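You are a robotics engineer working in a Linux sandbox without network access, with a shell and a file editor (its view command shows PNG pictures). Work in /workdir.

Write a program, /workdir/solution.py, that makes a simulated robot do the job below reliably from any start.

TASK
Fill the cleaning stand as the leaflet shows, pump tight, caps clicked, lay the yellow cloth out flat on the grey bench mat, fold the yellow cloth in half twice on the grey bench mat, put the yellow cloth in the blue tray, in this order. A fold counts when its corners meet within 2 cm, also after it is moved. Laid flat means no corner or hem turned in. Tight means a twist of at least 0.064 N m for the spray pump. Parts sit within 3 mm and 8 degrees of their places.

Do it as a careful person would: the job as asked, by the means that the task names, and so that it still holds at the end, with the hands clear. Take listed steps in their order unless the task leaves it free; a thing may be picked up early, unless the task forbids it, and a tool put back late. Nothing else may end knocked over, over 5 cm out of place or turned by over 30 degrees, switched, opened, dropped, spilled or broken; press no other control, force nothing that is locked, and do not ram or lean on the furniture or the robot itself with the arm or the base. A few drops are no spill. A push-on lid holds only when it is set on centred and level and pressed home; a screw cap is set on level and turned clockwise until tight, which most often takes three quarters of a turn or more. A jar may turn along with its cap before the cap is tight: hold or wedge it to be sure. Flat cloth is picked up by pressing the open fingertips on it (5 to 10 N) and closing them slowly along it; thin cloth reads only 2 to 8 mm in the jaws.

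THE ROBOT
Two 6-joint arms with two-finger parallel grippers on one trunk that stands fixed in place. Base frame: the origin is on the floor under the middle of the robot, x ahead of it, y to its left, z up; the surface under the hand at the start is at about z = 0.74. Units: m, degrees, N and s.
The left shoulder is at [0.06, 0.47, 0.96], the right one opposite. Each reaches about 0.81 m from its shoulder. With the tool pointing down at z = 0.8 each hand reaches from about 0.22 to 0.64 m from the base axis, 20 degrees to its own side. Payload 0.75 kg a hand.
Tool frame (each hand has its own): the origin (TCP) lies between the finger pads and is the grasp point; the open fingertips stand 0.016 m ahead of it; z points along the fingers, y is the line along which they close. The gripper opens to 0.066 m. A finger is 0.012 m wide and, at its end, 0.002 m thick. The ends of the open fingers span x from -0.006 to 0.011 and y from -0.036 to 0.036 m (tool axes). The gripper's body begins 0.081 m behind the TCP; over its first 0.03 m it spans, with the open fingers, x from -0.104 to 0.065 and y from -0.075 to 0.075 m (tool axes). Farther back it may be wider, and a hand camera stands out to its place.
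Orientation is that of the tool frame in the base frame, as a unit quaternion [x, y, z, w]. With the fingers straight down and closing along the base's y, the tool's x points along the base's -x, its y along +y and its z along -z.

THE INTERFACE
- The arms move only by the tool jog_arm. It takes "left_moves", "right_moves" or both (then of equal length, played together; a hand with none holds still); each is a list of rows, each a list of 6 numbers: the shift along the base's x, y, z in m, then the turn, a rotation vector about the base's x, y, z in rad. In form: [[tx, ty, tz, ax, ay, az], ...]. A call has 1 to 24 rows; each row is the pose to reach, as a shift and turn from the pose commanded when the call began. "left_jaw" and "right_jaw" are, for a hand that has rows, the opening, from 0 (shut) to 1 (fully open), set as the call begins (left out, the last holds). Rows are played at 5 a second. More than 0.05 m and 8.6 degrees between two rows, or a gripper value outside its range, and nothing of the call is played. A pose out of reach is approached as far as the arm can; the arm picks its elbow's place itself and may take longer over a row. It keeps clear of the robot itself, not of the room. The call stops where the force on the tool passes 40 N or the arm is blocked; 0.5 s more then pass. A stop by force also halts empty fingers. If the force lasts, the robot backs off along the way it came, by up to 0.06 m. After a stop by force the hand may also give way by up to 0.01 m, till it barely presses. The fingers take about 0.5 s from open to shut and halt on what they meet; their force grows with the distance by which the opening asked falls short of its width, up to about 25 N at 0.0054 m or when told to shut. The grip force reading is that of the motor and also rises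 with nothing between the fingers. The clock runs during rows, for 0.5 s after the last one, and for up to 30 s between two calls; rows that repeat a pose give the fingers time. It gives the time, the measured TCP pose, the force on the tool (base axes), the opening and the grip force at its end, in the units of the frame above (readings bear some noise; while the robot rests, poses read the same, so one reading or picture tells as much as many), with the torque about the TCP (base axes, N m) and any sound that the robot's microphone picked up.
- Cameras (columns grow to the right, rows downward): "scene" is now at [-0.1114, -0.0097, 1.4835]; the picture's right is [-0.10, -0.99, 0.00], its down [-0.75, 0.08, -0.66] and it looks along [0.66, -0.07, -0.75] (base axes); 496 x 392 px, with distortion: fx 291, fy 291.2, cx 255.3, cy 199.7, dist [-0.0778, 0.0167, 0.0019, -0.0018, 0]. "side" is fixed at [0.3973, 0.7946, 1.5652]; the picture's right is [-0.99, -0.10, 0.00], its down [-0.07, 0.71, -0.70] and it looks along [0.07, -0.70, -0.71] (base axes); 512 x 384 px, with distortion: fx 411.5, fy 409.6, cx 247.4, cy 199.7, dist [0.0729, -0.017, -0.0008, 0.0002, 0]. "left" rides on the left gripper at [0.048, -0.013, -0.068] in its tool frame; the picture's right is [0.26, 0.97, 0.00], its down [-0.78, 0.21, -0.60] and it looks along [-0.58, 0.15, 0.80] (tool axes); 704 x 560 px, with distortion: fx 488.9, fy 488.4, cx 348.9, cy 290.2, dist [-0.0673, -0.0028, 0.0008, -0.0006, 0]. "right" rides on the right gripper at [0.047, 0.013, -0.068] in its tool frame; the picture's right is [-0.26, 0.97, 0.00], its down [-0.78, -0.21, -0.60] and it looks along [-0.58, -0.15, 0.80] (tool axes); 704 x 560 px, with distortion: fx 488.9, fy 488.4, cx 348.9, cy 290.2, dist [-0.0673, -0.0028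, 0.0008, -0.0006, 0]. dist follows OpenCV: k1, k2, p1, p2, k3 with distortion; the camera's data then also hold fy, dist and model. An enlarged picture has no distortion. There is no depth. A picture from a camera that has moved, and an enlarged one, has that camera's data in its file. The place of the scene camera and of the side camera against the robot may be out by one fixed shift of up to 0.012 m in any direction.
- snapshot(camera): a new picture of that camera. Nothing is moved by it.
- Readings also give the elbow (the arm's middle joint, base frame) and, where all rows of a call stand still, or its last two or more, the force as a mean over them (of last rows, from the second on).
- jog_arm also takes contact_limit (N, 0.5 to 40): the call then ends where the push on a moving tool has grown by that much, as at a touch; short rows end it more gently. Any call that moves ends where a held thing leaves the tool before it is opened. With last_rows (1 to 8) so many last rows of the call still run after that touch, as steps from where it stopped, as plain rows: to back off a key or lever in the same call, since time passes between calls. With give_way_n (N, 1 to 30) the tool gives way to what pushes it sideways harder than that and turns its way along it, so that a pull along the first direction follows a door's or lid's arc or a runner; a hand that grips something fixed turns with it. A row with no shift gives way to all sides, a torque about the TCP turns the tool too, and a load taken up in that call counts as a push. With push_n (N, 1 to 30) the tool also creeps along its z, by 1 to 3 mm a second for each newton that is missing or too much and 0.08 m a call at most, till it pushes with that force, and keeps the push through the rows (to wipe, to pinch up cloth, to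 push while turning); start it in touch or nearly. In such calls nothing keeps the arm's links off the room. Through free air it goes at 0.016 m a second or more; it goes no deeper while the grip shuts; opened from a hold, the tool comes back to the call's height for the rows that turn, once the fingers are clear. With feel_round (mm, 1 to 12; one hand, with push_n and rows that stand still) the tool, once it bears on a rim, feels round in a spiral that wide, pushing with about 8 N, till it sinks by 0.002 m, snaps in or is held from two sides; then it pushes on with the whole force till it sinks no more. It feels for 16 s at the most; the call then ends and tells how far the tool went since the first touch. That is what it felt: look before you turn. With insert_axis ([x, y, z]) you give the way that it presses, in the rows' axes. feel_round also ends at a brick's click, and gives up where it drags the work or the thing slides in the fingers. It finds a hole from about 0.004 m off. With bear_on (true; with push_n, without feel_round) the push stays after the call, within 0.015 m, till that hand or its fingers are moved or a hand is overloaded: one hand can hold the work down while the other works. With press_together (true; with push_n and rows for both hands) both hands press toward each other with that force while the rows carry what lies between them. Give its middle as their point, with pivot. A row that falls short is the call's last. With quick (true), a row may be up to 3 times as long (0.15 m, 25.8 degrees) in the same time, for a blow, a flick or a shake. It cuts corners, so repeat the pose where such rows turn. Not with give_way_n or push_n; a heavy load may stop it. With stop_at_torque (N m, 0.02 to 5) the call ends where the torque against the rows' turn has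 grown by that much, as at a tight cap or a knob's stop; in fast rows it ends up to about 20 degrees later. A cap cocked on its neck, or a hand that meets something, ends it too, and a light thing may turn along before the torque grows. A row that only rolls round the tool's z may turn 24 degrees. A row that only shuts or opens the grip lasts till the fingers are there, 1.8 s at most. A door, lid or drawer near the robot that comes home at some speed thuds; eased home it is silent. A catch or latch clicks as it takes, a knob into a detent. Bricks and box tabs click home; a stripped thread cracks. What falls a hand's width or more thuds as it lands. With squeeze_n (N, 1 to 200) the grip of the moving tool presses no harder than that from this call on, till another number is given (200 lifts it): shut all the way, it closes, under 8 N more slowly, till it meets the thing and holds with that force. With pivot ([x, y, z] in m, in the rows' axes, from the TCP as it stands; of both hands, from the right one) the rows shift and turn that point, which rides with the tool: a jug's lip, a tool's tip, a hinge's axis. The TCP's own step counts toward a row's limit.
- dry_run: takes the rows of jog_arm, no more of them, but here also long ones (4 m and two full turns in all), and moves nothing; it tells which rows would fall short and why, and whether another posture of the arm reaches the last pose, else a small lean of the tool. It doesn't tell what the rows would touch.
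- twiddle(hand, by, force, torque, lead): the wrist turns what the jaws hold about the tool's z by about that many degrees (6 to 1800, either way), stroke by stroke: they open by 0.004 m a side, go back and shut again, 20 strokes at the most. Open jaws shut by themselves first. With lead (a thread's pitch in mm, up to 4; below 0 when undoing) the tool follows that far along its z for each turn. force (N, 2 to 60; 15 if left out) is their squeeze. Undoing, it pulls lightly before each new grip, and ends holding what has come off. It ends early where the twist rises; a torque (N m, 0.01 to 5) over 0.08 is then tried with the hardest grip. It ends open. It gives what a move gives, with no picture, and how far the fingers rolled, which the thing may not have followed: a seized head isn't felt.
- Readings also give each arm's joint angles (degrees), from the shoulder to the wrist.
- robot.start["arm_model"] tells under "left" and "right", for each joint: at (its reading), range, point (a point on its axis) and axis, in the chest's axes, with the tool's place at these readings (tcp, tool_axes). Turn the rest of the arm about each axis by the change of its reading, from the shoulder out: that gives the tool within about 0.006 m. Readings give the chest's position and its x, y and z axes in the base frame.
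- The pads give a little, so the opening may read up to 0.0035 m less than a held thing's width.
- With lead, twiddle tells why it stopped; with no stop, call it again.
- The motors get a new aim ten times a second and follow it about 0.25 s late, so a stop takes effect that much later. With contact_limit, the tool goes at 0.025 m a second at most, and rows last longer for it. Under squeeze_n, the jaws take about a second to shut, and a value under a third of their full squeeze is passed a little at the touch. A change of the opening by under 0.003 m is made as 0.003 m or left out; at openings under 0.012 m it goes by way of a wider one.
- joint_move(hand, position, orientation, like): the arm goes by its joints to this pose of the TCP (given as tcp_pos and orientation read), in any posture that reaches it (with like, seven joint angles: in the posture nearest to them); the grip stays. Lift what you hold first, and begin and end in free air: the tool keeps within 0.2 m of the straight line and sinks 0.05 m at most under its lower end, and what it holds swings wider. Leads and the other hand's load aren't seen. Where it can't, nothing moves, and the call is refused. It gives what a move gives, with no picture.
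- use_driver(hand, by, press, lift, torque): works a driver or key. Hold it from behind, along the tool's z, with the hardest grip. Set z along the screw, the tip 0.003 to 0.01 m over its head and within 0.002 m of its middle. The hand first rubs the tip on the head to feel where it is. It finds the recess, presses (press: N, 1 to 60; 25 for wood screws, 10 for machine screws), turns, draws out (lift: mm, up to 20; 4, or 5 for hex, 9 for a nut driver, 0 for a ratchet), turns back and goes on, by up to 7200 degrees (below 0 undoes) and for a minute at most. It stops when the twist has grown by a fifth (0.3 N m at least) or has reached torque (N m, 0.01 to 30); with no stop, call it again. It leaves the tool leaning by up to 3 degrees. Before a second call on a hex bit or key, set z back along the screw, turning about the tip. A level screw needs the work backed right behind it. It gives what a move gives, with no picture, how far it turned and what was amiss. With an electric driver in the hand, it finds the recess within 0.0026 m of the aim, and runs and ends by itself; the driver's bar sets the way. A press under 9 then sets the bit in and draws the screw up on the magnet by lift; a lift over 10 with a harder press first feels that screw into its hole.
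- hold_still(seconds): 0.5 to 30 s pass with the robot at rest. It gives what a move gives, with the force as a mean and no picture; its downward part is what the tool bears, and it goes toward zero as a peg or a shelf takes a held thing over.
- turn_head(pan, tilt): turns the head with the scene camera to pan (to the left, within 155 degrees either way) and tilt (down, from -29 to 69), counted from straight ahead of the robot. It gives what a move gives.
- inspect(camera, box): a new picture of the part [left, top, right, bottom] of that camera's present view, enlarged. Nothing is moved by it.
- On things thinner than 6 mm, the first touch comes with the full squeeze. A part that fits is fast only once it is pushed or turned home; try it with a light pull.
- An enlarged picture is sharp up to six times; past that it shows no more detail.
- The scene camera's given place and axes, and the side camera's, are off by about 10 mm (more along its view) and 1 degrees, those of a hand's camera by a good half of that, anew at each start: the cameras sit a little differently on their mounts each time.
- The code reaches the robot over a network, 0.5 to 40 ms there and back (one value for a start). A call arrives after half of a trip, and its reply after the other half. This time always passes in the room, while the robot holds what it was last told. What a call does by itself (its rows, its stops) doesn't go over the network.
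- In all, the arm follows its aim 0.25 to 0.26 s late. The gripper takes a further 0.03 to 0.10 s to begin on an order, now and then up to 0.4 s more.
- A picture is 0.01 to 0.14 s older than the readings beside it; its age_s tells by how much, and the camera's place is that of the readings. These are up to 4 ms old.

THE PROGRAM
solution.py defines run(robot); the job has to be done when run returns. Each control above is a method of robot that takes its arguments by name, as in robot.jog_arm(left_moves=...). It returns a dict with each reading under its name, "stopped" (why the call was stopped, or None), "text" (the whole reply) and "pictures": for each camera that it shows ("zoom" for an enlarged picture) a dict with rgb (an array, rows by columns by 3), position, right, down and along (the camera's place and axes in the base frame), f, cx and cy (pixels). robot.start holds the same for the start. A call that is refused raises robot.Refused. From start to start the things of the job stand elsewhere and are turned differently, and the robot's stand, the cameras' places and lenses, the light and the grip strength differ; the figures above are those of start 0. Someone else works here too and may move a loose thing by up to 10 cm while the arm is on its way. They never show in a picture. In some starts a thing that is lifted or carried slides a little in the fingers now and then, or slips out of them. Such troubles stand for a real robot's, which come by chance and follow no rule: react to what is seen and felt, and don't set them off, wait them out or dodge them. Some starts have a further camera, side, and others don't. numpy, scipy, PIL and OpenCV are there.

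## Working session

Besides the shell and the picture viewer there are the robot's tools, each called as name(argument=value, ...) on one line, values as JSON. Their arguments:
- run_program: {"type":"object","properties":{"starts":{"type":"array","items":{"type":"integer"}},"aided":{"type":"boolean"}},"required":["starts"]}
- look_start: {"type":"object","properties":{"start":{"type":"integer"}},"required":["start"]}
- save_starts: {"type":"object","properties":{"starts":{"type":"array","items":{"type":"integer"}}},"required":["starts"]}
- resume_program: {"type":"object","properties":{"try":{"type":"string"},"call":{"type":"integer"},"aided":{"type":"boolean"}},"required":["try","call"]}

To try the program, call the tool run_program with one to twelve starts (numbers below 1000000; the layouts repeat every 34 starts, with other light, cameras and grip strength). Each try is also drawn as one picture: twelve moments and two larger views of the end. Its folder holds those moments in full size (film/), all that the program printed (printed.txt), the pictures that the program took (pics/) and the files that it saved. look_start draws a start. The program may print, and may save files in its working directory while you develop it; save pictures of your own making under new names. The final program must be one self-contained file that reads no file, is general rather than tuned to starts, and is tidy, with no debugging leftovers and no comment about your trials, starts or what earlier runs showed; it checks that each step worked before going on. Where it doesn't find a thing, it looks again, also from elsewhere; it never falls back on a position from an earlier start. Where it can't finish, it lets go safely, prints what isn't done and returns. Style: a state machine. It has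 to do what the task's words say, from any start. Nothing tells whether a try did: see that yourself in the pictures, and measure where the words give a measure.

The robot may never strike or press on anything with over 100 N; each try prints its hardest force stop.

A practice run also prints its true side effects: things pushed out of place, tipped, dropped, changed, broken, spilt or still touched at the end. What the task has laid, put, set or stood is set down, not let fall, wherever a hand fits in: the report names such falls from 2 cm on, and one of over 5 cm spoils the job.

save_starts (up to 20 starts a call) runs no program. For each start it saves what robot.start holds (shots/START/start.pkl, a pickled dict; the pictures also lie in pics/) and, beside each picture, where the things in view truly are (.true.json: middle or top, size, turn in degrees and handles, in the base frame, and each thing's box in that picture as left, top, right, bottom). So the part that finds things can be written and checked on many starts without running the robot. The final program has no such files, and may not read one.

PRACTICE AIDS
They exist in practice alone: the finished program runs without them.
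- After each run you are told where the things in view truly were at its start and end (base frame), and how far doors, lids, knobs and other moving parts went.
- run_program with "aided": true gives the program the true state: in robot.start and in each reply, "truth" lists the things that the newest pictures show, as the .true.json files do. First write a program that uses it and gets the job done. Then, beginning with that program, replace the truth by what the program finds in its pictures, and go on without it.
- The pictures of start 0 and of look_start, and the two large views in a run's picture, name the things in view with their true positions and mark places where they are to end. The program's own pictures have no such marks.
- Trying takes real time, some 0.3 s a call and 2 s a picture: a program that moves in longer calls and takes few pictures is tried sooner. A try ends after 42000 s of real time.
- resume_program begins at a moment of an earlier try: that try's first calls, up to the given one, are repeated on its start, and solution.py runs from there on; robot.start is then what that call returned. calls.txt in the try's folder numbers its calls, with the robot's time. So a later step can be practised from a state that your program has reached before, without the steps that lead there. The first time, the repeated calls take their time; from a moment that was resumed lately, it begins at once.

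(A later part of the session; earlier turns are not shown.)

run_program(starts=[105,127,126,107,124,114,108,116], aided=true)

```text
start 105: the program ran to its end; ended at 600 s after 352 calls; force stops 0; side effects: none; picture: runs/014_start105/film.png
truly, at the start (base frame, m): spray bottle middle [0.382, -0.014, 0.781], turned -131.0 degrees; swab tube middle [0.389, 0.378, 0.778], turned -170.0 degrees; dust blower middle [0.52, 0.348, 0.799], turned -173.0 degrees; dust brush middle [0.319, 0.265, 0.799], turned -104.0 degrees; spray pump middle [0.479, 0.242, 0.753], turned -81.0 degrees; blue cap middle [0.397, 0.231, 0.751], turned 74.0 degrees; green cap middle [0.325, 0.05, 0.748], turned -130.0 degrees; yellow cloth middle [0.517, -0.12, 0.759], its own corners [[0.489, -0.031, 0.743], [0.553, -0.105, 0.743], [0.608, -0.157, 0.767], [0.397, -0.114, 0.743]], 32% lying open; grey bench mat top [0.595, -0.07, 0.74], turned -90.0 degrees; care tray top [0.445, -0.382, 0.744], turned -90.0 degrees; drilled block middle [0.312, 0.236, 0.772], turned -104.0 degrees; blue tray middle [0.445, -0.382, 0.751], turned -90.0 degrees; leaflet middle [0.728, 0.143, 0.873], turned -93.0 degrees
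truly, at the end (base frame, m): spray bottle middle [0.549, 0.257, 0.786], turned -98.0 degrees; swab tube middle [0.411, 0.374, 0.752], turned -103.0 degrees; dust blower middle [0.548, 0.127, 0.804], turned 163.0 degrees; dust brush middle [0.549, 0.209, 0.8], turned -115.0 degrees; spray pump middle [0.549, 0.257, 0.812], turned -131.0 degrees; blue cap middle [0.397, 0.231, 0.751], turned 74.0 degrees; green cap middle [0.329, 0.058, 0.748], turned -120.0 degrees; yellow cloth middle [0.446, -0.364, 0.759], its own corners [[0.521, -0.406, 0.765], [0.518, -0.433, 0.75], [0.522, -0.437, 0.755], [0.51, -0.438, 0.766]], 28% lying open; grey bench mat top [0.595, -0.07, 0.74], turned -90.0 degrees; care tray top [0.445, -0.382, 0.744], turned -90.0 degrees; phone frame middle [0.345, 0.545, 0.756], turned -90.0 degrees; thumb nut middle [0.385, 0.707, 0.751], turned -90.0 degrees; glass back middle [0.45, 0.545, 0.753], turned -90.0 degrees; large parts board middle [0.463, 0.545, 0.746], turned -90.0 degrees; press bar middle [0.313, 0.795, 0.756], turned -90.0 degrees; blue tray middle [0.445, -0.382, 0.751], turned -90.0 degrees

start 127: the program ran to its end; ended at 704 s after 488 calls; force stops 5, the hardest at 40 N; side effects: none; picture: runs/014_start127/film.png
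truly, at the start (base frame, m): spray bottle middle [0.342, -0.159, 0.781], turned -93.0 degrees; swab tube middle [0.397, 0.064, 0.778], turned -70.0 degrees; dust blower middle [0.541, 0.23, 0.799], turned 0.0 degrees; dust brush middle [0.319, 0.132, 0.799], turned -105.0 degrees; spray pump middle [0.452, -0.044, 0.753], turned 70.0 degrees; blue cap middle [0.345, 0.218, 0.751], turned -48.0 degrees; green cap middle [0.399, 0.187, 0.748], turned 96.0 degrees; yellow cloth middle [0.413, -0.23, 0.761], its own corners [[0.39, -0.146, 0.743], [0.443, -0.23, 0.743], [0.531, -0.309, 0.747], [0.296, -0.205, 0.746]], 25% lying open; grey bench mat top [0.595, -0.22, 0.74], turned -90.0 degrees; care tray top [0.445, -0.532, 0.744], turned -90.0 degrees; drilled block middle [0.311, 0.103, 0.772], turned -105.0 degrees; blue tray middle [0.445, -0.532, 0.751], turned -90.0 degrees; phone frame middle [0.345, 0.395, 0.756], turned -90.0 degrees; glass back middle [0.45, 0.395, 0.753], turned -90.0 degrees; large parts board middle [0.463, 0.395, 0.746], turned -90.0 degrees
truly, at the end (base frame, m): spray bottle middle [0.549, 0.107, 0.786], turned 41.0 degrees; swab tube middle [0.549, 0.023, 0.783], turned -70.0 degrees; dust blower middle [0.55, -0.024, 0.804], turned -38.0 degrees; dust brush middle [0.549, 0.059, 0.8], turned -126.0 degrees; spray pump middle [0.549, 0.107, 0.803], turned 145.0 degrees; blue cap middle [0.549, 0.107, 0.841], turned -35.0 degrees; green cap middle [0.549, 0.023, 0.819], turned -112.0 degrees; yellow cloth middle [0.447, -0.222, 0.754], its own corners [[0.297, -0.102, 0.743], [0.453, -0.295, 0.743], [0.548, -0.231, 0.746], [0.441, -0.344, 0.743]], 37% lying open; grey bench mat top [0.595, -0.22, 0.74], turned -90.0 degrees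; care tray top [0.445, -0.532, 0.744], turned -90.0 degrees; press bar middle [0.313, 0.645, 0.756], turned -90.0 degrees; thumb nut middle [0.385, 0.557, 0.751], turned -90.0 degrees; press parts board middle [0.353, 0.645, 0.746], turned -90.0 degrees; phone frame middle [0.345, 0.395, 0.756], turned -90.0 degrees; blue tray middle [0.445, -0.532, 0.751], turned -90.0 degrees; press pad middle [0.385, 0.707, 0.754], turned -90.0 degrees

start 126: the program ran to its end; ended at 727 s after 488 calls; force stops 0; side effects: none; picture: runs/014_start126/film.png
truly, at the start (base frame, m): spray bottle middle [0.452, 0.227, 0.781], turned 59.0 degrees; swab tube middle [0.414, 0.169, 0.778], turned -68.0 degrees; dust blower middle [0.515, 0.308, 0.799], turned 71.0 degrees; dust brush middle [0.344, 0.241, 0.799], turned -86.0 degrees; spray pump middle [0.558, 0.097, 0.758], turned 172.0 degrees; blue cap middle [0.395, 0.1, 0.751], turned 46.0 degrees; green cap middle [0.462, 0.043, 0.748], turned 92.0 degrees; yellow cloth middle [0.579, -0.04, 0.761], its own corners [[0.558, 0.053, 0.743], [0.604, -0.04, 0.743], [0.685, -0.136, 0.743], [0.521, 0.004, 0.75]], 24% lying open; grey bench mat top [0.645, -0.02, 0.74], turned -90.0 degrees; care tray top [0.495, -0.332, 0.744], turned -90.0 degrees; press bar middle [0.363, 0.845, 0.756], turned -90.0 degrees; thumb nut middle [0.435, 0.757, 0.751], turned -90.0 degrees; phone frame middle [0.395, 0.595, 0.756], turned -90.0 degrees; press parts board middle [0.403, 0.845, 0.746], turned -90.0 degrees; press pad middle [0.435, 0.907, 0.754], turned -90.0 degrees; glass back middle [0.5, 0.595, 0.753], turned -90.0 degrees
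truly, at the end (base frame, m): spray bottle middle [0.599, 0.306, 0.786], turned 82.0 degrees; swab tube middle [0.599, 0.223, 0.783], turned 15.0 degrees; dust blower middle [0.599, 0.177, 0.804], turned 131.0 degrees; dust brush middle [0.599, 0.259, 0.8], turned -135.0 degrees; spray pump middle [0.599, 0.306, 0.803], turned 67.0 degrees; blue cap middle [0.599, 0.306, 0.841], turned 76.0 degrees; green cap middle [0.599, 0.223, 0.82], turned 45.0 degrees; yellow cloth middle [0.487, -0.042, 0.743], its own corners [[0.343, 0.105, 0.746], [0.336, -0.188, 0.743], [0.591, -0.178, 0.743], [0.639, 0.1, 0.744]], 99% lying open; grey bench mat top [0.645, -0.02, 0.74], turned -90.0 degrees; care tray top [0.495, -0.332, 0.744], turned -90.0 degrees; phone frame middle [0.395, 0.595, 0.756], turned -90.0 degrees; glass back middle [0.5, 0.595, 0.753], turned -90.0 degrees; thumb nut middle [0.435, 0.757, 0.751], turned -90.0 degrees; large parts board middle [0.514, 0.595, 0.746], turned -90.0 degrees; press bar middle [0.363, 0.845, 0.756], turned -90.0 degrees; blue tray middle [0.495, -0.332, 0.751], turned -90.0 degrees

start 107: the program ran to its end; ended at 742 s after 510 calls; force stops 0; side effects: none; picture: runs/014_start107/film.png
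truly, at the start (base frame, m): spray bottle middle [0.492, 0.138, 0.781], turned -24.0 degrees; swab tube middle [0.49, 0.33, 0.778], turned -118.0 degrees; dust blower middle [0.366, 0.1, 0.799], turned 122.0 degrees; dust brush middle [0.375, 0.348, 0.799], turned -60.0 degrees; spray pump middle [0.369, 0.214, 0.753], turned -164.0 degrees; blue cap middle [0.436, 0.428, 0.751], turned -172.0 degrees; green cap middle [0.289, -0.018, 0.748], turned 124.0 degrees; yellow cloth middle [0.54, -0.092, 0.759], its own corners [[0.506, 0.003, 0.743], [0.564, -0.082, 0.743], [0.663, -0.16, 0.743], [0.508, -0.087, 0.76]], 31% lying open; grey bench mat top [0.595, -0.02, 0.74], turned -90.0 degrees; care tray top [0.445, -0.332, 0.744], turned -90.0 degrees; drilled block middle [0.39, 0.322, 0.772], turned -60.0 degrees; blue tray middle [0.445, -0.332, 0.751], turned -90.0 degrees; leaflet middle [0.688, 0.2, 0.873], turned -101.0 degrees
truly, at the end (base frame, m): spray bottle middle [0.549, 0.307, 0.786], turned -130.0 degrees; swab tube middle [0.549, 0.223, 0.783], turned -178.0 degrees; dust blower middle [0.549, 0.177, 0.804], turned 74.0 degrees; dust brush middle [0.549, 0.259, 0.8], turned -109.0 degrees; spray pump middle [0.549, 0.307, 0.803], turned 3.0 degrees; blue cap middle [0.549, 0.307, 0.841], turned 178.0 degrees; green cap middle [0.549, 0.223, 0.819], turned 103.0 degrees; yellow cloth middle [0.434, -0.014, 0.745], its own corners [[0.286, 0.136, 0.743], [0.518, 0.123, 0.747], [0.586, -0.159, 0.743], [0.288, -0.159, 0.748]], 95% lying open; grey bench mat top [0.595, -0.02, 0.74], turned -90.0 degrees; care tray top [0.445, -0.332, 0.744], turned -90.0 degrees; phone frame middle [0.345, 0.595, 0.756], turned -90.0 degrees; glass back middle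 [0.45, 0.595, 0.753], turned -90.0 degrees; large parts board middle [0.464, 0.595, 0.746], turned -90.0 degrees; thumb nut middle [0.385, 0.757, 0.751], turned -90.0 degrees; blue tray middle [0.445, -0.332, 0.751], turned -90.0 degrees; drilled block middle [0.39, 0.322, 0.772], turned -60.0 degrees

start 124: the program ran to its end; ended at 717 s after 520 calls; force stops 0; side effects: none; picture: runs/014_start124/film.png
truly, at the start (base frame, m): spray bottle middle [0.304, -0.086, 0.781], turned -49.0 degrees; swab tube middle [0.452, 0.152, 0.778], turned 22.0 degrees; dust blower middle [0.505, 0.26, 0.799], turned -105.0 degrees; dust brush middle [0.316, 0.128, 0.799], turned -70.0 degrees; spray pump middle [0.422, 0.252, 0.753], turned 156.0 degrees; blue cap middle [0.419, 0.029, 0.751], turned -70.0 degrees; green cap middle [0.448, 0.096, 0.748], turned -102.0 degrees; yellow cloth middle [0.44, -0.216, 0.762], its own corners [[0.405, -0.138, 0.743], [0.47, -0.212, 0.743], [0.561, -0.274, 0.743], [0.322, -0.213, 0.746]], 24% lying open; grey bench mat top [0.595, -0.17, 0.74], turned -90.0 degrees; care tray top [0.445, -0.482, 0.744], turned -90.0 degrees; drilled block middle [0.327, 0.1, 0.772], turned -70.0 degrees; blue tray middle [0.445, -0.482, 0.751], turned -90.0 degrees
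truly, at the end (base frame, m): spray bottle middle [0.549, 0.157, 0.786], turned -11.0 degrees; swab tube middle [0.549, 0.073, 0.783], turned -145.0 degrees; dust blower middle [0.549, 0.026, 0.804], turned -142.0 degrees; dust brush middle [0.549, 0.109, 0.8], turned -106.0 degrees; spray pump middle [0.549, 0.157, 0.803], turned 47.0 degrees; blue cap middle [0.549, 0.157, 0.841], turned -55.0 degrees; green cap middle [0.549, 0.073, 0.819], turned -133.0 degrees; yellow cloth middle [0.39, -0.166, 0.753], its own corners [[0.455, -0.238, 0.743], [0.453, -0.234, 0.764], [0.461, -0.246, 0.755], [0.457, -0.239, 0.749]], 26% lying open; grey bench mat top [0.595, -0.17, 0.74], turned -90.0 degrees; care tray top [0.445, -0.482, 0.744], turned -90.0 degrees; press bar middle [0.313, 0.695, 0.756], turned -90.0 degrees; thumb nut middle [0.385, 0.607, 0.751], turned -90.0 degrees; phone frame middle [0.345, 0.445, 0.756], turned -90.0 degrees; press parts board middle [0.353, 0.695, 0.746], turned -90.0 degrees; blue tray middle [0.445, -0.482, 0.751], turned -90.0 degrees; press pad middle [0.385, 0.757, 0.754], turned -90.0 degrees

start 114: the program ran to its end; ended at 729 s after 480 calls; force stops 0; side effects: none; picture: runs/014_start114/film.png
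truly, at the start (base frame, m): spray bottle middle [0.432, 0.164, 0.781], turned -13.0 degrees; swab tube middle [0.384, 0.247, 0.778], turned 16.0 degrees; dust blower middle [0.494, 0.397, 0.799], turned 65.0 degrees; dust brush middle [0.334, 0.392, 0.799], turned -93.0 degrees; spray pump middle [0.323, 0.472, 0.753], turned -172.0 degrees; blue cap middle [0.367, 0.027, 0.751], turned -52.0 degrees; green cap middle [0.313, 0.225, 0.748], turned 77.0 degrees; yellow cloth middle [0.511, -0.025, 0.757], its own corners [[0.452, 0.056, 0.743], [0.543, -0.018, 0.743], [0.646, -0.097, 0.743], [0.405, -0.099, 0.743]], 36% lying open; grey bench mat top [0.595, 0.03, 0.74], turned -90.0 degrees; care tray top [0.445, -0.282, 0.744], turned -90.0 degrees; drilled block middle [0.332, 0.362, 0.772], turned -93.0 degrees; blue tray middle [0.445, -0.282, 0.751], turned -90.0 degrees; leaflet middle [0.717, 0.182, 0.873], turned -80.0 degrees; glass back middle [0.45, 0.645, 0.753], turned -90.0 degrees; large parts board middle [0.464, 0.645, 0.746], turned -90.0 degrees; phone frame middle [0.345, 0.645, 0.756], turned -90.0 degrees
truly, at the end (base frame, m): spray bottle middle [0.549, 0.357, 0.786], turned -135.0 degrees; swab tube middle [0.549, 0.273, 0.783], turned -43.0 degrees; dust blower middle [0.549, 0.227, 0.804], turned 135.0 degrees; dust brush middle [0.549, 0.309, 0.8], turned -153.0 degrees; spray pump middle [0.549, 0.357, 0.803], turned 132.0 degrees; blue cap middle [0.549, 0.357, 0.841], turned -2.0 degrees; green cap middle [0.549, 0.273, 0.819], turned 41.0 degrees; yellow cloth middle [0.407, 0.029, 0.752], its own corners [[0.394, -0.056, 0.76], [0.5, -0.057, 0.743], [0.378, 0.026, 0.743], [0.267, 0.174, 0.765]], 48% lying open; grey bench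 mat top [0.595, 0.03, 0.74], turned -90.0 degrees; care tray top [0.445, -0.282, 0.744], turned -90.0 degrees; phone frame middle [0.345, 0.645, 0.756], turned -90.0 degrees; drilled block middle [0.332, 0.363, 0.772], turned -94.0 degrees; glass back middle [0.45, 0.645, 0.753], turned -90.0 degrees; large parts board middle [0.464, 0.645, 0.746], turned -90.0 degrees; thumb nut middle [0.385, 0.807, 0.751], turned -90.0 degrees; blue tray middle [0.445, -0.282, 0.751], turned -90.0 degrees

start 108: the program ran to its end; ended at 690 s after 488 calls; force stops 0; side effects: none; picture: runs/014_start108/film.png
truly, at the start (base frame, m): spray bottle middle [0.443, 0.341, 0.781], turned 149.0 degrees; swab tube middle [0.447, 0.189, 0.778], turned 154.0 degrees; dust blower middle [0.469, 0.087, 0.799], turned -133.0 degrees; dust brush middle [0.315, 0.297, 0.799], turned -82.0 degrees; spray pump middle [0.38, 0.125, 0.753], turned -65.0 degrees; blue cap middle [0.504, 0.405, 0.751], turned 127.0 degrees; green cap middle [0.386, 0.209, 0.748], turned 13.0 degrees; yellow cloth middle [0.389, -0.065, 0.763], its own corners [[0.36, 0.016, 0.743], [0.415, -0.065, 0.743], [0.509, -0.142, 0.749], [0.271, -0.049, 0.757]], 23% lying open; grey bench mat top [0.545, -0.02, 0.74], turned -90.0 degrees; care tray top [0.395, -0.332, 0.744], turned -90.0 degrees; drilled block middle [0.319, 0.267, 0.772], turned -82.0 degrees; leaflet middle [0.698, 0.031, 0.873], turned -81.0 degrees; blue tray middle [0.395, -0.332, 0.751], turned -90.0 degrees; glass back middle [0.4, 0.595, 0.753], turned -90.0 degrees; large parts board middle [0.413, 0.595, 0.746], turned -90.0 degrees; phone frame middle [0.295, 0.595, 0.756], turned -90.0 degrees
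truly, at the end (base frame, m): spray bottle middle [0.499, 0.307, 0.786], turned 46.0 degrees; swab tube middle [0.499, 0.223, 0.783], turned 95.0 degrees; dust blower middle [0.5, 0.176, 0.804], turned -14.0 degrees; dust brush middle [0.499, 0.258, 0.8], turned -118.0 degrees; spray pump middle [0.499, 0.307, 0.803], turned -29.0 degrees; blue cap middle [0.499, 0.307, 0.841], turned 147.0 degrees; green cap middle [0.499, 0.223, 0.819], turned -33.0 degrees; yellow cloth middle [0.39, -0.315, 0.76], its own corners [[0.463, -0.362, 0.753], [0.445, -0.396, 0.779], [0.46, -0.381, 0.759], [0.465, -0.392, 0.752]], 26% lying open; grey bench mat top [0.545, -0.02, 0.74], turned -90.0 degrees; care tray top [0.395, -0.334, 0.744], turned -91.0 degrees; phone frame middle [0.295, 0.595, 0.756], turned -90.0 degrees; glass back middle [0.4, 0.595, 0.753], turned -90.0 degrees; large parts board middle [0.413, 0.595, 0.746], turned -90.0 degrees; thumb nut middle [0.335, 0.757, 0.751], turned -90.0 degrees; blue tray middle [0.395, -0.334, 0.751], turned -91.0 degrees; press bar middle [0.263, 0.845, 0.756], turned -90.0 degrees

start 116: the program ran to its end; ended at 639 s after 468 calls; force stops 0; side effects: none; picture: runs/014_start116/film.png
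truly, at the start (base frame, m): spray bottle middle [0.361, 0.351, 0.781], turned -55.0 degrees; swab tube middle [0.46, 0.197, 0.778], turned -110.0 degrees; dust blower middle [0.478, 0.113, 0.799], turned -26.0 degrees; dust brush middle [0.324, 0.21, 0.799], turned -84.0 degrees; spray pump middle [0.402, 0.021, 0.753], turned -81.0 degrees; blue cap middle [0.464, 0.266, 0.751], turned 18.0 degrees; green cap middle [0.316, 0.015, 0.748], turned 34.0 degrees; yellow cloth middle [0.551, -0.121, 0.757], its own corners [[0.512, -0.031, 0.743], [0.583, -0.104, 0.743], [0.676, -0.196, 0.743], [0.519, -0.124, 0.754]], 34% lying open; grey bench mat top [0.595, -0.07, 0.74], turned -90.0 degrees; care tray top [0.445, -0.382, 0.744], turned -90.0 degrees; drilled block middle [0.327, 0.18, 0.772], turned -84.0 degrees
truly, at the end (base frame, m): spray bottle middle [0.549, 0.257, 0.786], turned -60.0 degrees; swab tube middle [0.549, 0.173, 0.783], turned -159.0 degrees; dust blower middle [0.549, 0.127, 0.804], turned 50.0 degrees; dust brush middle [0.55, 0.209, 0.8], turned -120.0 degrees; spray pump middle [0.549, 0.257, 0.803], turned 132.0 degrees; blue cap middle [0.549, 0.257, 0.841], turned -47.0 degrees; green cap middle [0.549, 0.173, 0.819], turned 25.0 degrees; yellow cloth middle [0.443, -0.374, 0.756], its own corners [[0.522, -0.447, 0.758], [0.503, -0.453, 0.769], [0.5, -0.43, 0.767], [0.521, -0.439, 0.75]], 28% lying open; grey bench mat top [0.595, -0.07, 0.74], turned -90.0 degrees; care tray top [0.445, -0.382, 0.744], turned -90.0 degrees; phone frame middle [0.345, 0.545, 0.756], turned -90.0 degrees; thumb nut middle [0.385, 0.707, 0.751], turned -90.0 degrees; glass back middle [0.45, 0.545, 0.753], turned -90.0 degrees; press bar middle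 [0.313, 0.795, 0.756], turned -90.0 degrees; large parts board middle [0.464, 0.545, 0.746], turned -90.0 degrees; blue tray middle [0.445, -0.382, 0.751], turned -90.0 degrees
```

```bash
cd /workdir/dev; cat > t_sp.py <<'E'
import sys,re,glob
for d in sorted(glob.glob('/workdir/runs/%s_*'%sys.argv[1])):
    out=[]
    for l in open(d+'/notes.txt'):
        n=l[1:].split()[0] if l[0]=='[' else ''
        if 'ACTION' in l: out.append(('H' if l.count('array')>1 else 'S' if 'stuck True' in l else 'D')+n)
        elif 'TRUE judge' in l: out.append(l.split('open')[1].split()[0][:4]+('' if len(out) and out[0][-1]=='s' else ''))
        elif 'STATE judge' in l and not any(o.endswith('s]') for o in out): out.append('['+l.split()[1])
        elif 'Trouble' in l and not out[-1:]==['!'+l.split(':')[1][:26].strip()]: out.append('!'+l.split(':')[1][:26].strip())
        elif 'FOLD' in l: out.append('F'+n+('s' if not l.strip().endswith(' 0.0') else ''))
        elif 'STATE stow' in l: out.append('T'+n)
        elif 'END' in l or 'Not done' in l or 'is done' in l or 'Error' in l: out.append('|'+l.split(']')[-1].strip()[:60])
    print(d.split('_')[-1],' '.join(out)[:900])
E
python3 t_sp.py 014
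```

```text
start105 !the spray pump is not whe !the swab tube does not go !no grip on the swab tube [414s] 0.32 H220 0.86 H248 1.0 F276 0.52 F303 !the left hand cannot hold 0.28 T329 0.28 |Not done: mount the spray pump, tighten the spray pump, moun |END wall 2193 cpu 163
start107 !the pump has slipped in t [285s] 0.31 H226 !the move was stopped 0.33 H251 0.37 H284 0.95 H313 0.97 F341s 0.58 H369 0.95 H398 0.92 H427 !the move was stopped 0.92 H436 !the move was stopped 0.92 H445 0.97 H475 |Not done: lay the cloth out flat, fold the cloth, fold the c |END wall 3280 cpu 38
start108 !the pump has slipped in t [314s] 0.23 H248 0.95 H276 !the move was stopped 0.26 H306 !the move was stopped 0.23 D332 0.28 H350 0.97 H378 1.0 F408 0.55 F438 0.27 T463 0.26 |The job is done. |END wall 3205 cpu 35
start114 !the spray pump needs anot !the spray pump is not whe !the pump has slipped in t !the dust blower does not [380s] 0.36 H269 1.0 F297s 0.52 H327 0.47 S356 0.44 D374 0.27 H391 0.31 H420 0.38 H446 |Not done: lay the cloth out flat, fold the cloth, fold the c |END wall 3172 cpu 74
start116 !the pump has slipped in t [367s] 0.34 H272 0.41 H304 0.98 F332s 0.56 H363 1.0 F392 0.51 F419 0.26 T444 0.28 |The job is done. |END wall 2503 cpu 35
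start124 !the spray pump does not s !the dust blower does not [441s] 0.24 H341 0.4 H374 0.61 H405 0.97 H434 1.0 F464 0.5 F494 |Not done: fold the cloth again, put the cloth in the tray. |END wall 2808 cpu 41
start126 !the pump has slipped in t [317s] 0.24 H253 0.81 H281 0.97 H309 0.97 H339 1.0 H369 0.99 H398 0.99 H428 0.98 H456 |Not done: click the green cap, lay the cloth out flat, fold  |END wall 3196 cpu 32
start127 !the pump has slipped in t !the dust blower does not [541s] 0.25 H385 0.44 H419 !the move was stopped !the left hand cannot hold 0.2 D454 0.37 H471 !the move was stopped 0.37 H480 !the move was stopped |Not done: tighten the spray pump, lay the cloth out flat, fo |END wall 2211 cpu 38
```

```bash
cd /workdir/runs; grep -h -E "STATE tighten|TRUE twist|screwed|Trouble|twisted|STATE mount blue" 014_start116/notes.txt | cut -c1-200 | awk '/twisted/{t=$4" "$5" off "$6$7$8$9; w=$NF; next} /TRUE twist/{print $1,$2,t,"w",w,"Tz",$6,"lag",$8,"p",$10,"b",$12,"rel",$14,"z",$16,"tilt",$19,$20; next} {print}' | head -90
```

```text
[66 100s] STATE tighten spray pump
[72 110s] 7 0.02 off [-6.38-0.232.97][-3.3 w 0.0214 Tz 0.03 lag 0.22 p 8.0 b -59.0 rel 67.0 z 0.811 tilt 2 5
[74 112s] 14 0.07 off [-5.533.673.25][-16.2 w 0.0214 Tz 0.08 lag 0.31 p -48.0 b -60.0 rel 12.0 z 0.811 tilt 2 6
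[76 114s] 21 0.06 off [2.865.762.87][-12.9 w 0.0214 Tz 0.07 lag 0.22 p -105.0 b -60.0 rel -45.0 z 0.811 tilt 1 5
[78 116s] 28 0.05 off [7.47-0.11-0.07] w 0.0216 Tz 0.05 lag 0.56 p -156.0 b -60.0 rel -96.0 z 0.811 tilt 1 6
[80 118s] 35 0.05 off [6.67-0.87-0.36] w 0.0214 Tz 0.05 lag 0.26 p 149.0 b -60.0 rel -151.0 z 0.811 tilt 1 5
[82 120s] 41 -0.00 off [1.74-6.340.15] w 0.0213 Tz 0.01 lag 0.56 p 102.0 b -60.0 rel 162.0 z 0.811 tilt 1 6
[87 123s]   screwed False -0.744716013579283
[87 123s] STATE tighten spray pump
[95 142s] 7 0.03 off [-6.57-0.323.72][-12.2 w 0.0218 Tz 0.05 lag 0.20 p 50.0 b -60.0 rel 110.0 z 0.81 tilt 6 6
[97 144s] 14 0.07 off [-5.910.93.01][-6.1 w 0.0216 Tz 0.08 lag 0.26 p -8.0 b -60.0 rel 52.0 z 0.81 tilt 5 5
[99 146s] 21 0.07 off [1.244.872.18][-18.9 w 0.0218 Tz 0.08 lag 0.38 p -64.0 b -60.0 rel -4.0 z 0.809 tilt 5 5
[101 148s] 28 0.02 off [7.62-1.380.69] w 0.0219 Tz 0.02 lag 0.32 p -120.0 b -60.0 rel -60.0 z 0.808 tilt 5 5
[103 150s] 35 0.05 off [6.59-1.83-1. w 0.0218 Tz 0.04 lag 0.40 p -177.0 b -60.0 rel -117.0 z 0.808 tilt 5 5
[105 152s] 41 0.02 off [2.59-5.35-1.19] w 0.0218 Tz 0.03 lag 0.52 p 136.0 b -60.0 rel -164.0 z 0.808 tilt 5 5
[110 155s]   screwed False 2.099450446387263
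[110 155s] STATE tighten spray pump
[118 174s] 7 0.05 off [-6.47-0.972.28][-10.4 w 0.0223 Tz 0.08 lag 0.45 p 86.0 b -60.0 rel 146.0 z 0.808 tilt 6 6
[120 176s] 14 0.02 off [-5.852.012.01][-14.7 w 0.0221 Tz 0.04 lag 0.12 p 28.0 b -60.0 rel 88.0 z 0.808 tilt 5 6
[122 178s] 21 0.09 off [1.325.830.76][-16. w 0.0221 Tz 0.1 lag 0.28 p -28.0 b -60.0 rel 32.0 z 0.806 tilt 5 5
[124 180s] 28 0.01 off [7.16-0.49-1.16] w 0.0224 Tz 0.02 lag 0.28 p -82.0 b -60.0 rel -22.0 z 0.806 tilt 5 5
[126 182s] 35 0.02 off [6.7-1.12-1.96] w 0.0223 Tz 0.02 lag 0.56 p -137.0 b -60.0 rel -77.0 z 0.805 tilt 5 5
[128 184s] 41 -0.00 off [1.75-5.62-2.03] w 0.0223 Tz -0.02 lag 0.47 p 177.0 b -60.0 rel -123.0 z 0.805 tilt 5 5
[133 188s]   screwed False 4.552266737401056
[133 188s] STATE tighten spray pump
[141 207s] 7 0.08 off [-6.32-0.522.88][-9.5 w 0.0219 Tz 0.1 lag 0.78 p 131.0 b -60.0 rel -169.0 z 0.805 tilt 6 6
[143 209s] 14 0.20 off [-3.041.583.45][ w 0.0216 Tz 0.21 lag 0.86 p 105.0 b -60.0 rel 165.0 z 0.805 tilt 6 6
[145 211s] 21 0.20 off [3.66-0.493.19] w 0.0206 Tz 0.21 lag 0.88 p 99.0 b -60.0 rel 159.0 z 0.805 tilt 6 6
[146 213s] Trouble in tighten: the pump has slipped in the fingers.
[153 220s] STATE tighten spray pump
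[159 231s] 7 0.13 off [-5.225.723.27][-9.5 w 0.0218 Tz 0.15 lag 0.83 p 96.0 b -63.0 rel 159.0 z 0.804 tilt 5 5
[160 235s] Trouble in tighten: the pump has slipped in the fingers.
[167 242s] STATE tighten spray pump
[173 252s] 7 0.12 off [-7.031.717.17][ w 0.0214 Tz 0.12 lag 0.69 p 132.0 b -60.0 rel -168.0 z 0.805 tilt 6 6
[178 256s]   screwed True 6.2053864985052165
[183 262s] STATE mount blue cap
```

```bash
cd /workdir/runs; cat > ../dev/t_tw.py <<'E'
import sys,re,glob
for d in sorted(glob.glob('/workdir/runs/%s_*'%sys.argv[1])):
    out=[]
    for l in open(d+'/notes.txt'):
        w=l.split()
        if 'twisted' in l: t=w[4]; z=re.findall(r'-?\d+\.?\d*',l.split('[')[2])[2]
        elif 'TRUE twist' in l: out.append('%s(%d,%d,%s,%s)'%(t.replace('0.','.'),float(w[13]),float(w[11]),w[15][3:].ljust(2,'0'),z[:3]))
        elif 'screwed' in l: out.append('S%s%s\n   '%(w[3][0],w[4][:4]))
        elif 'Trouble in tighten' in l: out.append('!%s %s\n   '%(w[0],l.split(':')[1][:20]))
        elif 'TRUE spray pump' in l or 'TRUE blue' in l:
            y=re.findall(r'\], (\d+), (-?[\d.]+),',l); out.append('<%s>'%(' '.join(a[1] for a in y)))
    print(d.split('_')[-1],' '.join(out))
E
python3 ../dev/t_tw.py 014
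```

```text
start105 <-123.0 -98.0> ![69  the spray pump is n
   
start107 <71.0 -62.0> .07(98,-66,16,3.1) .06(46,-64,15,1.5) .06(-5,-63,13,-0.) .03(-52,-63,13,-0.) .05(-102,-60,09,-5.) .07(-147,-61,08,-6.) -.01(174,-70,10,-5.) SF2.76
    <103.0 -71.0> .09(133,-69,07,1.7) .10(82,-69,07,1.4) .05(30,-67,06,1.1) .04(-15,-68,06,0.4) .05(-63,-67,05,-3.) .09(-110,-67,05,-4.) -.03(-144,-81,06,-3.) SF4.95
    <129.0 -87.0> .11(-170,-96,06,1.3) .23(140,-96,06,2.3) .25(133,-96,06,2.8) ![114  the pump has slippe
    .30(133,-124,04,-1.) ST6.39
    <3.0 -130.0> <178.0 3.0> <178.0 3.0>
start108 <68.0 143.0> .05(-116,147,14,1.2) .09(-167,147,14,0.8) .04(144,147,13,-0.) .02(99,145,12,-1.) .01(49,148,11,-3.) -.03(1,149,10,-3.) .12(-40,143,11,-2.) SF3.25
    <105.0 145.0> .16(-86,150,09,-1.) .08(-136,148,11,0.3) .08(-179,142,10,0.0) .00(139,137,09,-1.) .14(98,134,08,-2.) .08(55,128,07,-2.) -.00(23,113,07,-2.) SF5.63
    <132.0 110.0> .08(-18,112,05,0.9) .20(-67,112,05,2.7) .14(-76,113,05,3.2) .11(-75,85,04,1.7) ![129  the pump has slippe
    .22(-76,53,09,3.7) ST6.03
    <-29.0 46.0> <147.0 -29.0> <147.0 -29.0>
start114 <-162.0 -61.0> .07(-141,-61,14,1.0) .11(170,-62,15,1.9) .11(121,-62,14,0.4) .00(81,-69,13,-0.) .04(37,-72,10,-3.) .06(-8,-72,10,-2.) .04(-53,-75,09,-2.) SF1.90
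    <-130.0 -78.0> .12(-92,-78,07,0.3) .11(-142,-78,07,2.7) .10(168,-78,07,2.3) .09(129,-86,06,1.4) .04(81,-86,06,-2.) .10(38,-90,05,-3.) -.01(-9,-91,05,-3.) SF4.77
    <-100.0 -91.0> .15(-38,-102,05,1.5) .23(-88,-102,05,3.9) .14(-101,-103,04,3.5) .07(-100,-128,04,2.4) .08(-100,-130,04,-1.) ![137  the pump has slippe
    .30(-93,-130,04,0.2) ST4.80
    <132.0 -135.0> <-2.0 132.0> <-2.0 132.0>
start116 <54.0 -58.0> .02(67,-59,11,2.9) .07(12,-60,11,3.2) .06(-45,-60,11,2.8) .05(-96,-60,11,-0.) .05(-151,-60,11,-0.) -.00(162,-60,11,0.1) SF-0.7
    <99.0 -60.0> .03(110,-60,10,3.7) .07(52,-60,10,3.0) .07(-4,-60,09,2.1) .02(-60,-60,08,0.6) .05(-117,-60,08,-1.) .02(-164,-60,08,-1.) SF2.09
    <134.0 -62.0> .05(146,-60,08,2.2) .02(88,-60,08,2.0) .09(32,-60,06,0.7) .01(-22,-60,06,-1.) .02(-77,-60,05,-1.) -.00(-123,-60,05,-2.) SF4.55
    <176.0 -61.0> .08(-169,-60,05,2.8) .20(165,-60,05,3.4) .20(159,-60,05,3.1) ![146  the pump has slippe
    .13(159,-63,04,3.2) ![160  the pump has slippe
    .12(-168,-60,05,7.1) ST6.20
    <132.0 -60.0> <-47.0 132.0> <-47.0 132.0>
start124 <-130.0 -12.0> .04(-168,-10,18,0.6) .00(136,-8,16,-1.) .08(81,-7,15,-4.) .04(6,0,18,-0.) .07(-49,0,15,-5.) .05(-105,0,17,-3.) ![81  the spray pump does
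    <-112.0 0.0> .06(-152,0,18,2.5) .06(162,-2,18,1.9) .11(121,-7,17,0.9) .04(70,-3,14,-2.) .06(6,0,11,-2.) .05(-41,-1,11,-3.) .04(-91,0,09,-6.) .02(-139,0,09,-6.) SF1.89
    <-143.0 -3.0> .04(-179,-1,08,-0.) .06(133,0,08,-1.) .01(85,0,07,-2.) .03(37,0,07,-2.) .07(1,0,07,4.9) .05(-47,0,06,4.5) .08(-94,0,06,3.1) .03(-141,0,06,2.4) SF4.42
    <-142.0 0.0> .07(-179,0,05,2.8) .08(133,0,05,1.9) .10(86,0,05,-0.) .22(68,0,04,-1.) .22(63,0,05,3.1) .24(59,-10,04,2.6) ST5.73
    <47.0 -11.0> <-55.0 47.0>
start126 <68.0 84.0> .05(-55,86,10,2.1) .04(-104,86,09,1.5) .08(-152,87,09,1.0) .01(160,89,09,0.2) .05(112,90,08,-0.) .03(64,90,08,-0.) .07(26,90,07,2.7) .01(-22,90,07,2.3) .03(-69,90,07,1.8) .03(-113,90,06,0.4) .05(-157,90,06,-0.) .03(155,90,06,-1.) SF5.37
    <-115.0 90.0> .09(106,90,05,2.2) .07(48,90,05,1.8) .13(-3,86,04,0.8) .23(-15,86,04,-1.) ![108  the pump has slippe
    .17(-15,80,04,2.6) ![122  the pump has slippe
    .23(-15,83,04,3.0) ST7.38
    <67.0 82.0> <76.0 66.0> <76.0 67.0>
start127 <-106.0 -57.0> .06(-103,-60,20,3.) .01(-158,-60,15,-1.) .01(146,-60,19,3.4) .10(93,-60,14,-1.) .05(33,-60,12,-2.) .11(-5,-76,11,-3.) SF0.59
    <-83.0 -78.0> .06(-37,-68,13,-2.) .13(-39,-117,11,-4.) .00(-51,-142,13,-3.) .21(-70,180,14,-1.) .05(-105,178,08,-1.) .12(-154,-180,08,-0.) .05(162,-180,08,-1.) .09(123,172,08,-0.) SF2.60
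    <-66.0 172.0> .06(72,176,07,-1.) .09(30,168,12,3.5) ![154  the pump has slippe
    .03(-38,170,06,-1.) .07(-83,163,12,3.7) ![175  the pump has slippe
    ![187  the pump has slippe
    .01(-120,124,05,-1.) .12(-143,104,05,-1.) .08(-179,91,05,-1.) .16(170,59,05,-0.) .02(125,55,05,-1.) .22(105,44,06,0.7) SF5.31
    <149.0 43.0> ![230  the pump has slippe
    ![242  the pump has slippe
    <-35.0 145.0> <-35.0 145.0>
```

```bash
cd /workdir/dev; cat > t_x.py <<'E'
from dv import *
import sys
np.set_printoptions(precision=1,suppress=True,linewidth=200)
R=Run(sys.argv[1]); a,b=map(int,sys.argv[2:4])
for n in range(a,b):
    name,e=R.L[n]; T=R.T[n]; p,bo=T['spray pump'],T['spray bottle']; P=R.tool(n,'left')
    print(n,'%.0f'%e.get('t',0),name,len(e['args'].get('left_moves',[])),e['args'].get('left_jaw',''),'w %.1f'%(R.w[n]['left']*1e3),(P.p-at_height(p['centre'],0.74))*1e3,'q5 %.0f'%(R.q[n]['left'][5]/DEG),e.get('left_contact_force'),e.get('left_wrist_torque'),(p['yaw'],bo['yaw'],p['centre'][2],p['tilt']) if 'truth' in e and e['pics'] else '',e.get('stopped') or '')
E
python3 t_x.py 014_start116 139 179
```

```text
139 204 jog_arm 2 0.0 w 21.4 [ 0.9 -3.6 97.7] q5 -162 [15.1, -6.3, -0.3] [-0.06, 0.07, 0.05]  
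140 207 jog_arm 9  w 21.9 [  0.8  -2.1 100.6] q5 -114 [-9.5, 5.4, -0.1] [-0.18, -0.53, 0.1]  
141 0 inspect 0  w 21.9 [  0.8  -2.1 100.6] q5 -114 None None (131.0, -60.0, 0.805, 6) 
142 209 jog_arm 7  w 21.6 [  5.7  -1.9 101.1] q5 -58 [0.5, -2.7, -0.3] [-0.07, 0.11, 0.21]  
143 0 inspect 0  w 21.6 [  5.7  -1.9 101.1] q5 -58 None None (105.0, -60.0, 0.805, 6) 
144 211 jog_arm 7  w 20.6 [ 11.5  -8.9 100.9] q5 -3 [-8.6, -2.0, 1.3] [-0.13, 0.21, 0.21]  
145 0 inspect 0  w 20.6 [ 11.5  -8.9 100.9] q5 -3 None None (99.0, -60.0, 0.805, 6) 
146 213 jog_arm 7  w 0.0 [  9.9 -22.9  99.3] q5 44 [-7.4, 3.0, -0.1] [-0.18, -0.21, -0.01]  stopped in row 7 (left hand): the held thing left the tool; the commanded pose is now the measured one
147 214 jog_arm 2 0.18181818181818182 w 12.1 [ 13.1 -21.4  99.3] q5 43 [-5.3, 1.9, -1.1] [-0.14, -0.15, 0.01]  
148 217 jog_arm 10  w 12.1 [-23.   21.3 207.2] q5 45 [19.3, -8.0, 1.1] [-0.12, -0.23, 0.03]  
149 218 joint_move 0  w 12.1 [-21.2  21.  210.1] q5 46 [-2.1, 0.1, -8.0] [-0.05, -0.16, 0.04]  
150 220 jog_arm 12  w 12.1 [-329.2  300.2  309.9] q5 27 [6.9, 1.7, -0.4] [0.06, -0.28, 0.02]  
151 0 inspect 0  w 12.1 [-329.2  300.2  309.9] q5 27 None None (99.0, -60.0, 0.803, 0) 
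152 0 inspect 0  w 12.1 [-329.2  300.2  309.9] q5 27 None None (99.0, -60.0, 0.803, 0) 
153 0 inspect 0  w 12.1 [-329.2  300.2  309.9] q5 27 None None (99.0, -60.0, 0.803, 0) 
154 226 jog_arm 20 0.5515151515151515 w 36.0 [ 11.8 -13.9 155.6] q5 -162 [-22.8, 10.4, -3.1] [-0.02, -0.29, -0.01]  
155 0 snapshot 0  w 36.0 [ 11.8 -13.9 155.6] q5 -162 None None (99.0, -60.0, 0.803, 0) 
156 227 jog_arm 5  w 36.0 [ 0.8 -4.6 97.2] q5 -162 [20.1, -8.8, -1.8] [0.18, 0.21, -0.03]  
157 229 jog_arm 2 0.0 w 21.4 [ 1.1 -4.2 97.3] q5 -162 [12.7, -5.6, 0.4] [-0.14, -0.01, 0.04]  
158 231 jog_arm 9  w 21.8 [  1.5   4.4 100.1] q5 -114 [-9.5, 6.8, -0.2] [-0.13, -0.44, 0.15]  
159 0 inspect 0  w 21.8 [  1.5   4.4 100.1] q5 -114 None None (96.0, -63.0, 0.804, 5) 
160 235 jog_arm 7  w 0.0 [ 9.  14.  99.6] q5 -58 [0.5, -0.1, -0.7] [-0.08, -0.05, -0.05]  stopped in row 7 (left hand): the held thing left the tool; the commanded pose is now the measured one
161 236 jog_arm 2 0.18181818181818182 w 11.7 [ 7.9 17.7 99.9] q5 -58 [-1.1, 1.1, -0.3] [-0.12, -0.17, -0.01]  
162 238 jog_arm 10  w 12.1 [-31.4  20.5 205.5] q5 -58 [20.0, -9.0, 0.4] [-0.13, -0.24, 0.04]  
163 239 joint_move 0  w 12.1 [-31.5  20.8 208.9] q5 -58 [-1.8, 0.2, -7.4] [-0.13, -0.04, 0.05]  
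164 242 jog_arm 12  w 12.1 [-330.6  302.7  310.4] q5 28 [7.5, 3.4, 2.0] [0.19, -0.22, 0.06]  
165 0 inspect 0  w 12.1 [-330.6  302.7  310.4] q5 28 None None (165.0, -59.0, 0.804, 0) 
166 0 inspect 0  w 12.1 [-330.6  302.7  310.4] q5 28 None None (165.0, -59.0, 0.804, 0) 
167 0 inspect 0  w 12.1 [-330.6  302.7  310.4] q5 28 None None (165.0, -59.0, 0.804, 0) 
168 247 jog_arm 20 0.5515151515151515 w 36.0 [ 13.4 -15.6 155.3] q5 -163 [-23.6, 10.3, -2.8] [-0.07, -0.27, -0.01]  
169 0 snapshot 0  w 36.0 [ 13.4 -15.6 155.3] q5 -163 None None (165.0, -59.0, 0.804, 0) 
170 249 jog_arm 5  w 36.0 [ 1.8 -3.3 95.7] q5 -161 [20.7, -10.4, -2.8] [0.19, 0.2, -0.01]  
171 250 jog_arm 2 0.0 w 21.6 [ 0.8 -3.9 95.9] q5 -162 [20.6, -9.3, -0.3] [0.2, 0.22, 0.0]  
172 252 jog_arm 8  w 21.4 [  1.   -1.1 103.6] q5 -114 [6.1, -0.9, -8.4] [0.01, 0.17, 0.12]  
173 0 inspect 0  w 21.4 [  1.   -1.1 103.6] q5 -114 None None (132.0, -60.0, 0.805, 6) 
174 253 jog_arm 1  w 21.1 [  3.5  -1.2 104.3] q5 -114 [14.4, -6.1, 0.5] [0.0, 0.45, 0.03]  
175 254 jog_arm 1 0.5515151515151515 w 36.0 [  4.   -4.6 104.4] q5 -114 [3.9, -1.4, -2.5] [-0.05, 0.08, 0.04]  
176 256 jog_arm 5  w 36.0 [  2.7 -21.4 163.2] q5 -116 [-2.1, 1.0, -7.2] [-0.17, -0.17, 0.0]  
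177 0 snapshot 0  w 36.0 [  2.7 -21.4 163.2] q5 -116 None None (132.0, -60.0, 0.803, 0) 
178 0 inspect 0  w 36.0 [  2.7 -21.4 163.2] q5 -116 None None (132.0, -60.0, 0.803, 0) 
```

```bash
cd /workdir/dev; cat > t_x.py <<'E'
from dv import *
import sys
np.set_printoptions(precision=1,suppress=True,linewidth=200)
R=Run(sys.argv[1]); a,b=map(int,sys.argv[2:4])
for n in range(a,b):
    name,e=R.L[n]; T=R.T[n]; p,bo=T['spray pump'],T['spray bottle']; P=R.tool(n,'left')
    if e['pics']: print('      ',n,(p['yaw'],bo['yaw'],p['centre'],bo['centre'],p['tilt'],bo['tilt'])); continue
    print(n,'%.0f'%e.get('t',0),len(e['args'].get('left_moves',[])),str(e['args'].get('left_jaw',''))[:4],'w %.1f'%(R.w[n]['left']*1e3),(P.p-at_height(p['centre'],0.74))*1e3,'tilt %.0f'%(angle_between(P.R[:,2],-UP)/DEG),(R.q[n]['left']/DEG).round(),e.get('left_contact_force'),(e.get('stopped') or '')[:30])
E
grep -n "STATE tighten" ../runs/014_start127/notes.txt | head -3; python3 t_x.py 014_start127 70 106
```

```text
35:[68 116s] STATE tighten spray pump
59:[100 162s] STATE tighten spray pump
89:[140 213s] STATE tighten spray pump
70 124 16 0.55 w 36.5 [-28.4  -2.3 159.4] tilt 6 [-39.  66.  22.   3.  89. -53.] [-19.9, 17.5, -4.2] 
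       71 (-106.0, -57.0, [0.55, 0.106, 0.812], [0.549, 0.107, 0.786], 7, 0)
72 126 5  w 36.5 [ -4.9   2.2 101.6] tilt 6 [-37.  73.  18.   3.  84. -52.] [-18.6, 14.8, 0.3] 
73 127 2 0.0 w 21.7 [ -2.6   0.8 101.1] tilt 6 [-37.  74.  18.   3.  84. -52.] [-16.2, 12.9, -0.5] 
74 130 9  w 22.0 [ -3.1  -0.9 107.4] tilt 7 [-36.  69.  26.   0.  78.   6.] [-7.1, 4.1, -4.8] 
       75 (-163.0, -60.0, [0.554, 0.114, 0.82], [0.551, 0.109, 0.787], 3, 5)
76 132 8  w 22.0 [ -2.3  -1.6 102.7] tilt 7 [-34.  75.  14.  -6.  85.  63.] [-17.4, 9.2, -0.1] 
       77 (142.0, -60.0, [0.557, 0.107, 0.815], [0.552, 0.107, 0.787], 2, 5)
78 133 1  w 22.0 [ -1.   -1.9 102.5] tilt 6 [-34.  76.  13.  -8.  88.  64.] [-20.6, 12.1, 0.4] 
79 134 1 0.55 w 36.8 [-4.4  2.4 93.5] tilt 6 [-34.  76.  14.  -8.  87.  64.] [-2.0, 1.0, -1.1] 
80 138 17  w 36.8 [ -7.2   2.4 113.6] tilt 6 [-38.  72.  19.   3.  86. -52.] [-20.6, 17.1, -1.1] 
81 139 3  w 36.8 [ -1.7   1.8 103. ] tilt 6 [-37.  74.  17.   2.  85. -52.] [-21.1, 15.3, -0.6] 
82 141 2 0.0 w 21.5 [ -1.    0.2 103. ] tilt 6 [-37.  74.  17.   3.  84. -52.] [1.3, -1.2, 4.6] 
83 143 9  w 21.7 [ -1.9  -1.  107.8] tilt 7 [-36.  69.  26.  -0.  78.   6.] [18.7, -15.8, 0.2] 
       84 (86.0, -60.0, [0.553, 0.114, 0.819], [0.55, 0.11, 0.787], 2, 5)
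85 145 8  w 21.5 [ -2.9  -3.2 102.7] tilt 7 [-34.  75.  15.  -6.  84.  63.] [-23.7, 12.5, 0.3] 
       86 (33.0, -60.0, [0.556, 0.107, 0.814], [0.552, 0.107, 0.787], 3, 4)
87 146 1  w 21.5 [ -2.6  -3.3 102.4] tilt 6 [-34.  75.  14.  -7.  87.  64.] [-10.7, 6.5, 0.2] 
88 147 1 0.55 w 36.5 [-4.2 -0.4 97.5] tilt 6 [-34.  76.  14.  -8.  87.  64.] [9.7, -7.3, 2.6] 
89 151 17  w 36.5 [ -7.2  -0.9 114. ] tilt 6 [-38.  72.  18.   3.  86. -52.] [-20.8, 16.1, -1.1] 
90 152 3  w 36.5 [ -2.2  -1.9 101.5] tilt 6 [-37.  75.  15.   3.  86. -52.] [-18.2, 14.0, -0.3] 
91 154 2 0.0 w 21.2 [ -0.1   1.1 100.9] tilt 6 [-37.  75.  14.   3.  86. -52.] [-10.3, 6.4, 0.0] 
92 156 9  w 21.7 [ -1.5  -0.6 101.8] tilt 6 [-36.  69.  26.  -0.  78.   6.] [12.0, -13.7, -5.3] 
       93 (-27.0, -60.0, [0.549, 0.111, 0.812], [0.549, 0.11, 0.79], 4, 4)
94 159 8  w 21.7 [ -2.5  -2.7 100.7] tilt 7 [-34.  75.  15.  -7.  84.  64.] [-26.3, 15.2, 1.8] 
       95 (-81.0, -76.0, [0.553, 0.106, 0.811], [0.551, 0.107, 0.789], 4, 4)
96 160 1  w 21.2 [-2.9 -1.7 99.9] tilt 6 [-34.  75.  14.  -8.  87.  64.] [-7.3, 5.3, -0.6] 
97 160 1 0.55 w 36.2 [ -3.4   1.5 100. ] tilt 6 [-34.  75.  14.  -8.  87.  64.] [-10.1, 7.1, 0.0] 
98 162 5  w 36.2 [ -1.3  24.2 160.5] tilt 6 [-32.  69.  15.  -8.  93.  66.] [-3.2, 0.9, -6.3] 
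       99 (-83.0, -78.0, [0.549, 0.107, 0.808], [0.549, 0.107, 0.786], 0, 0)
       100 (-83.0, -78.0, [0.549, 0.107, 0.808], [0.549, 0.107, 0.786], 0, 0)
101 166 17 0.55 w 36.2 [-26.1  -3.5 157.8] tilt 6 [-39.  65.  23.   2.  87. -45.] [-20.3, 15.7, -3.7] 
       102 (-83.0, -78.0, [0.549, 0.107, 0.808], [0.549, 0.107, 0.786], 0, 0)
103 168 5  w 36.2 [-0.7 -2.1 99.1] tilt 6 [-37.  74.  16.   2.  84. -44.] [-20.7, 14.6, 0.0] 
104 169 2 0.0 w 23.8 [-0.3  0.2 96.4] tilt 6 [-37.  74.  17.   2.  84. -44.] [-20.4, 14.7, -0.8] 
105 171 7  w 23.5 [-2.4 -1.6 98.2] tilt 6 [-37.  70.  25.   1.  79.  -3.] [22.5, -20.7, -2.2] 
```

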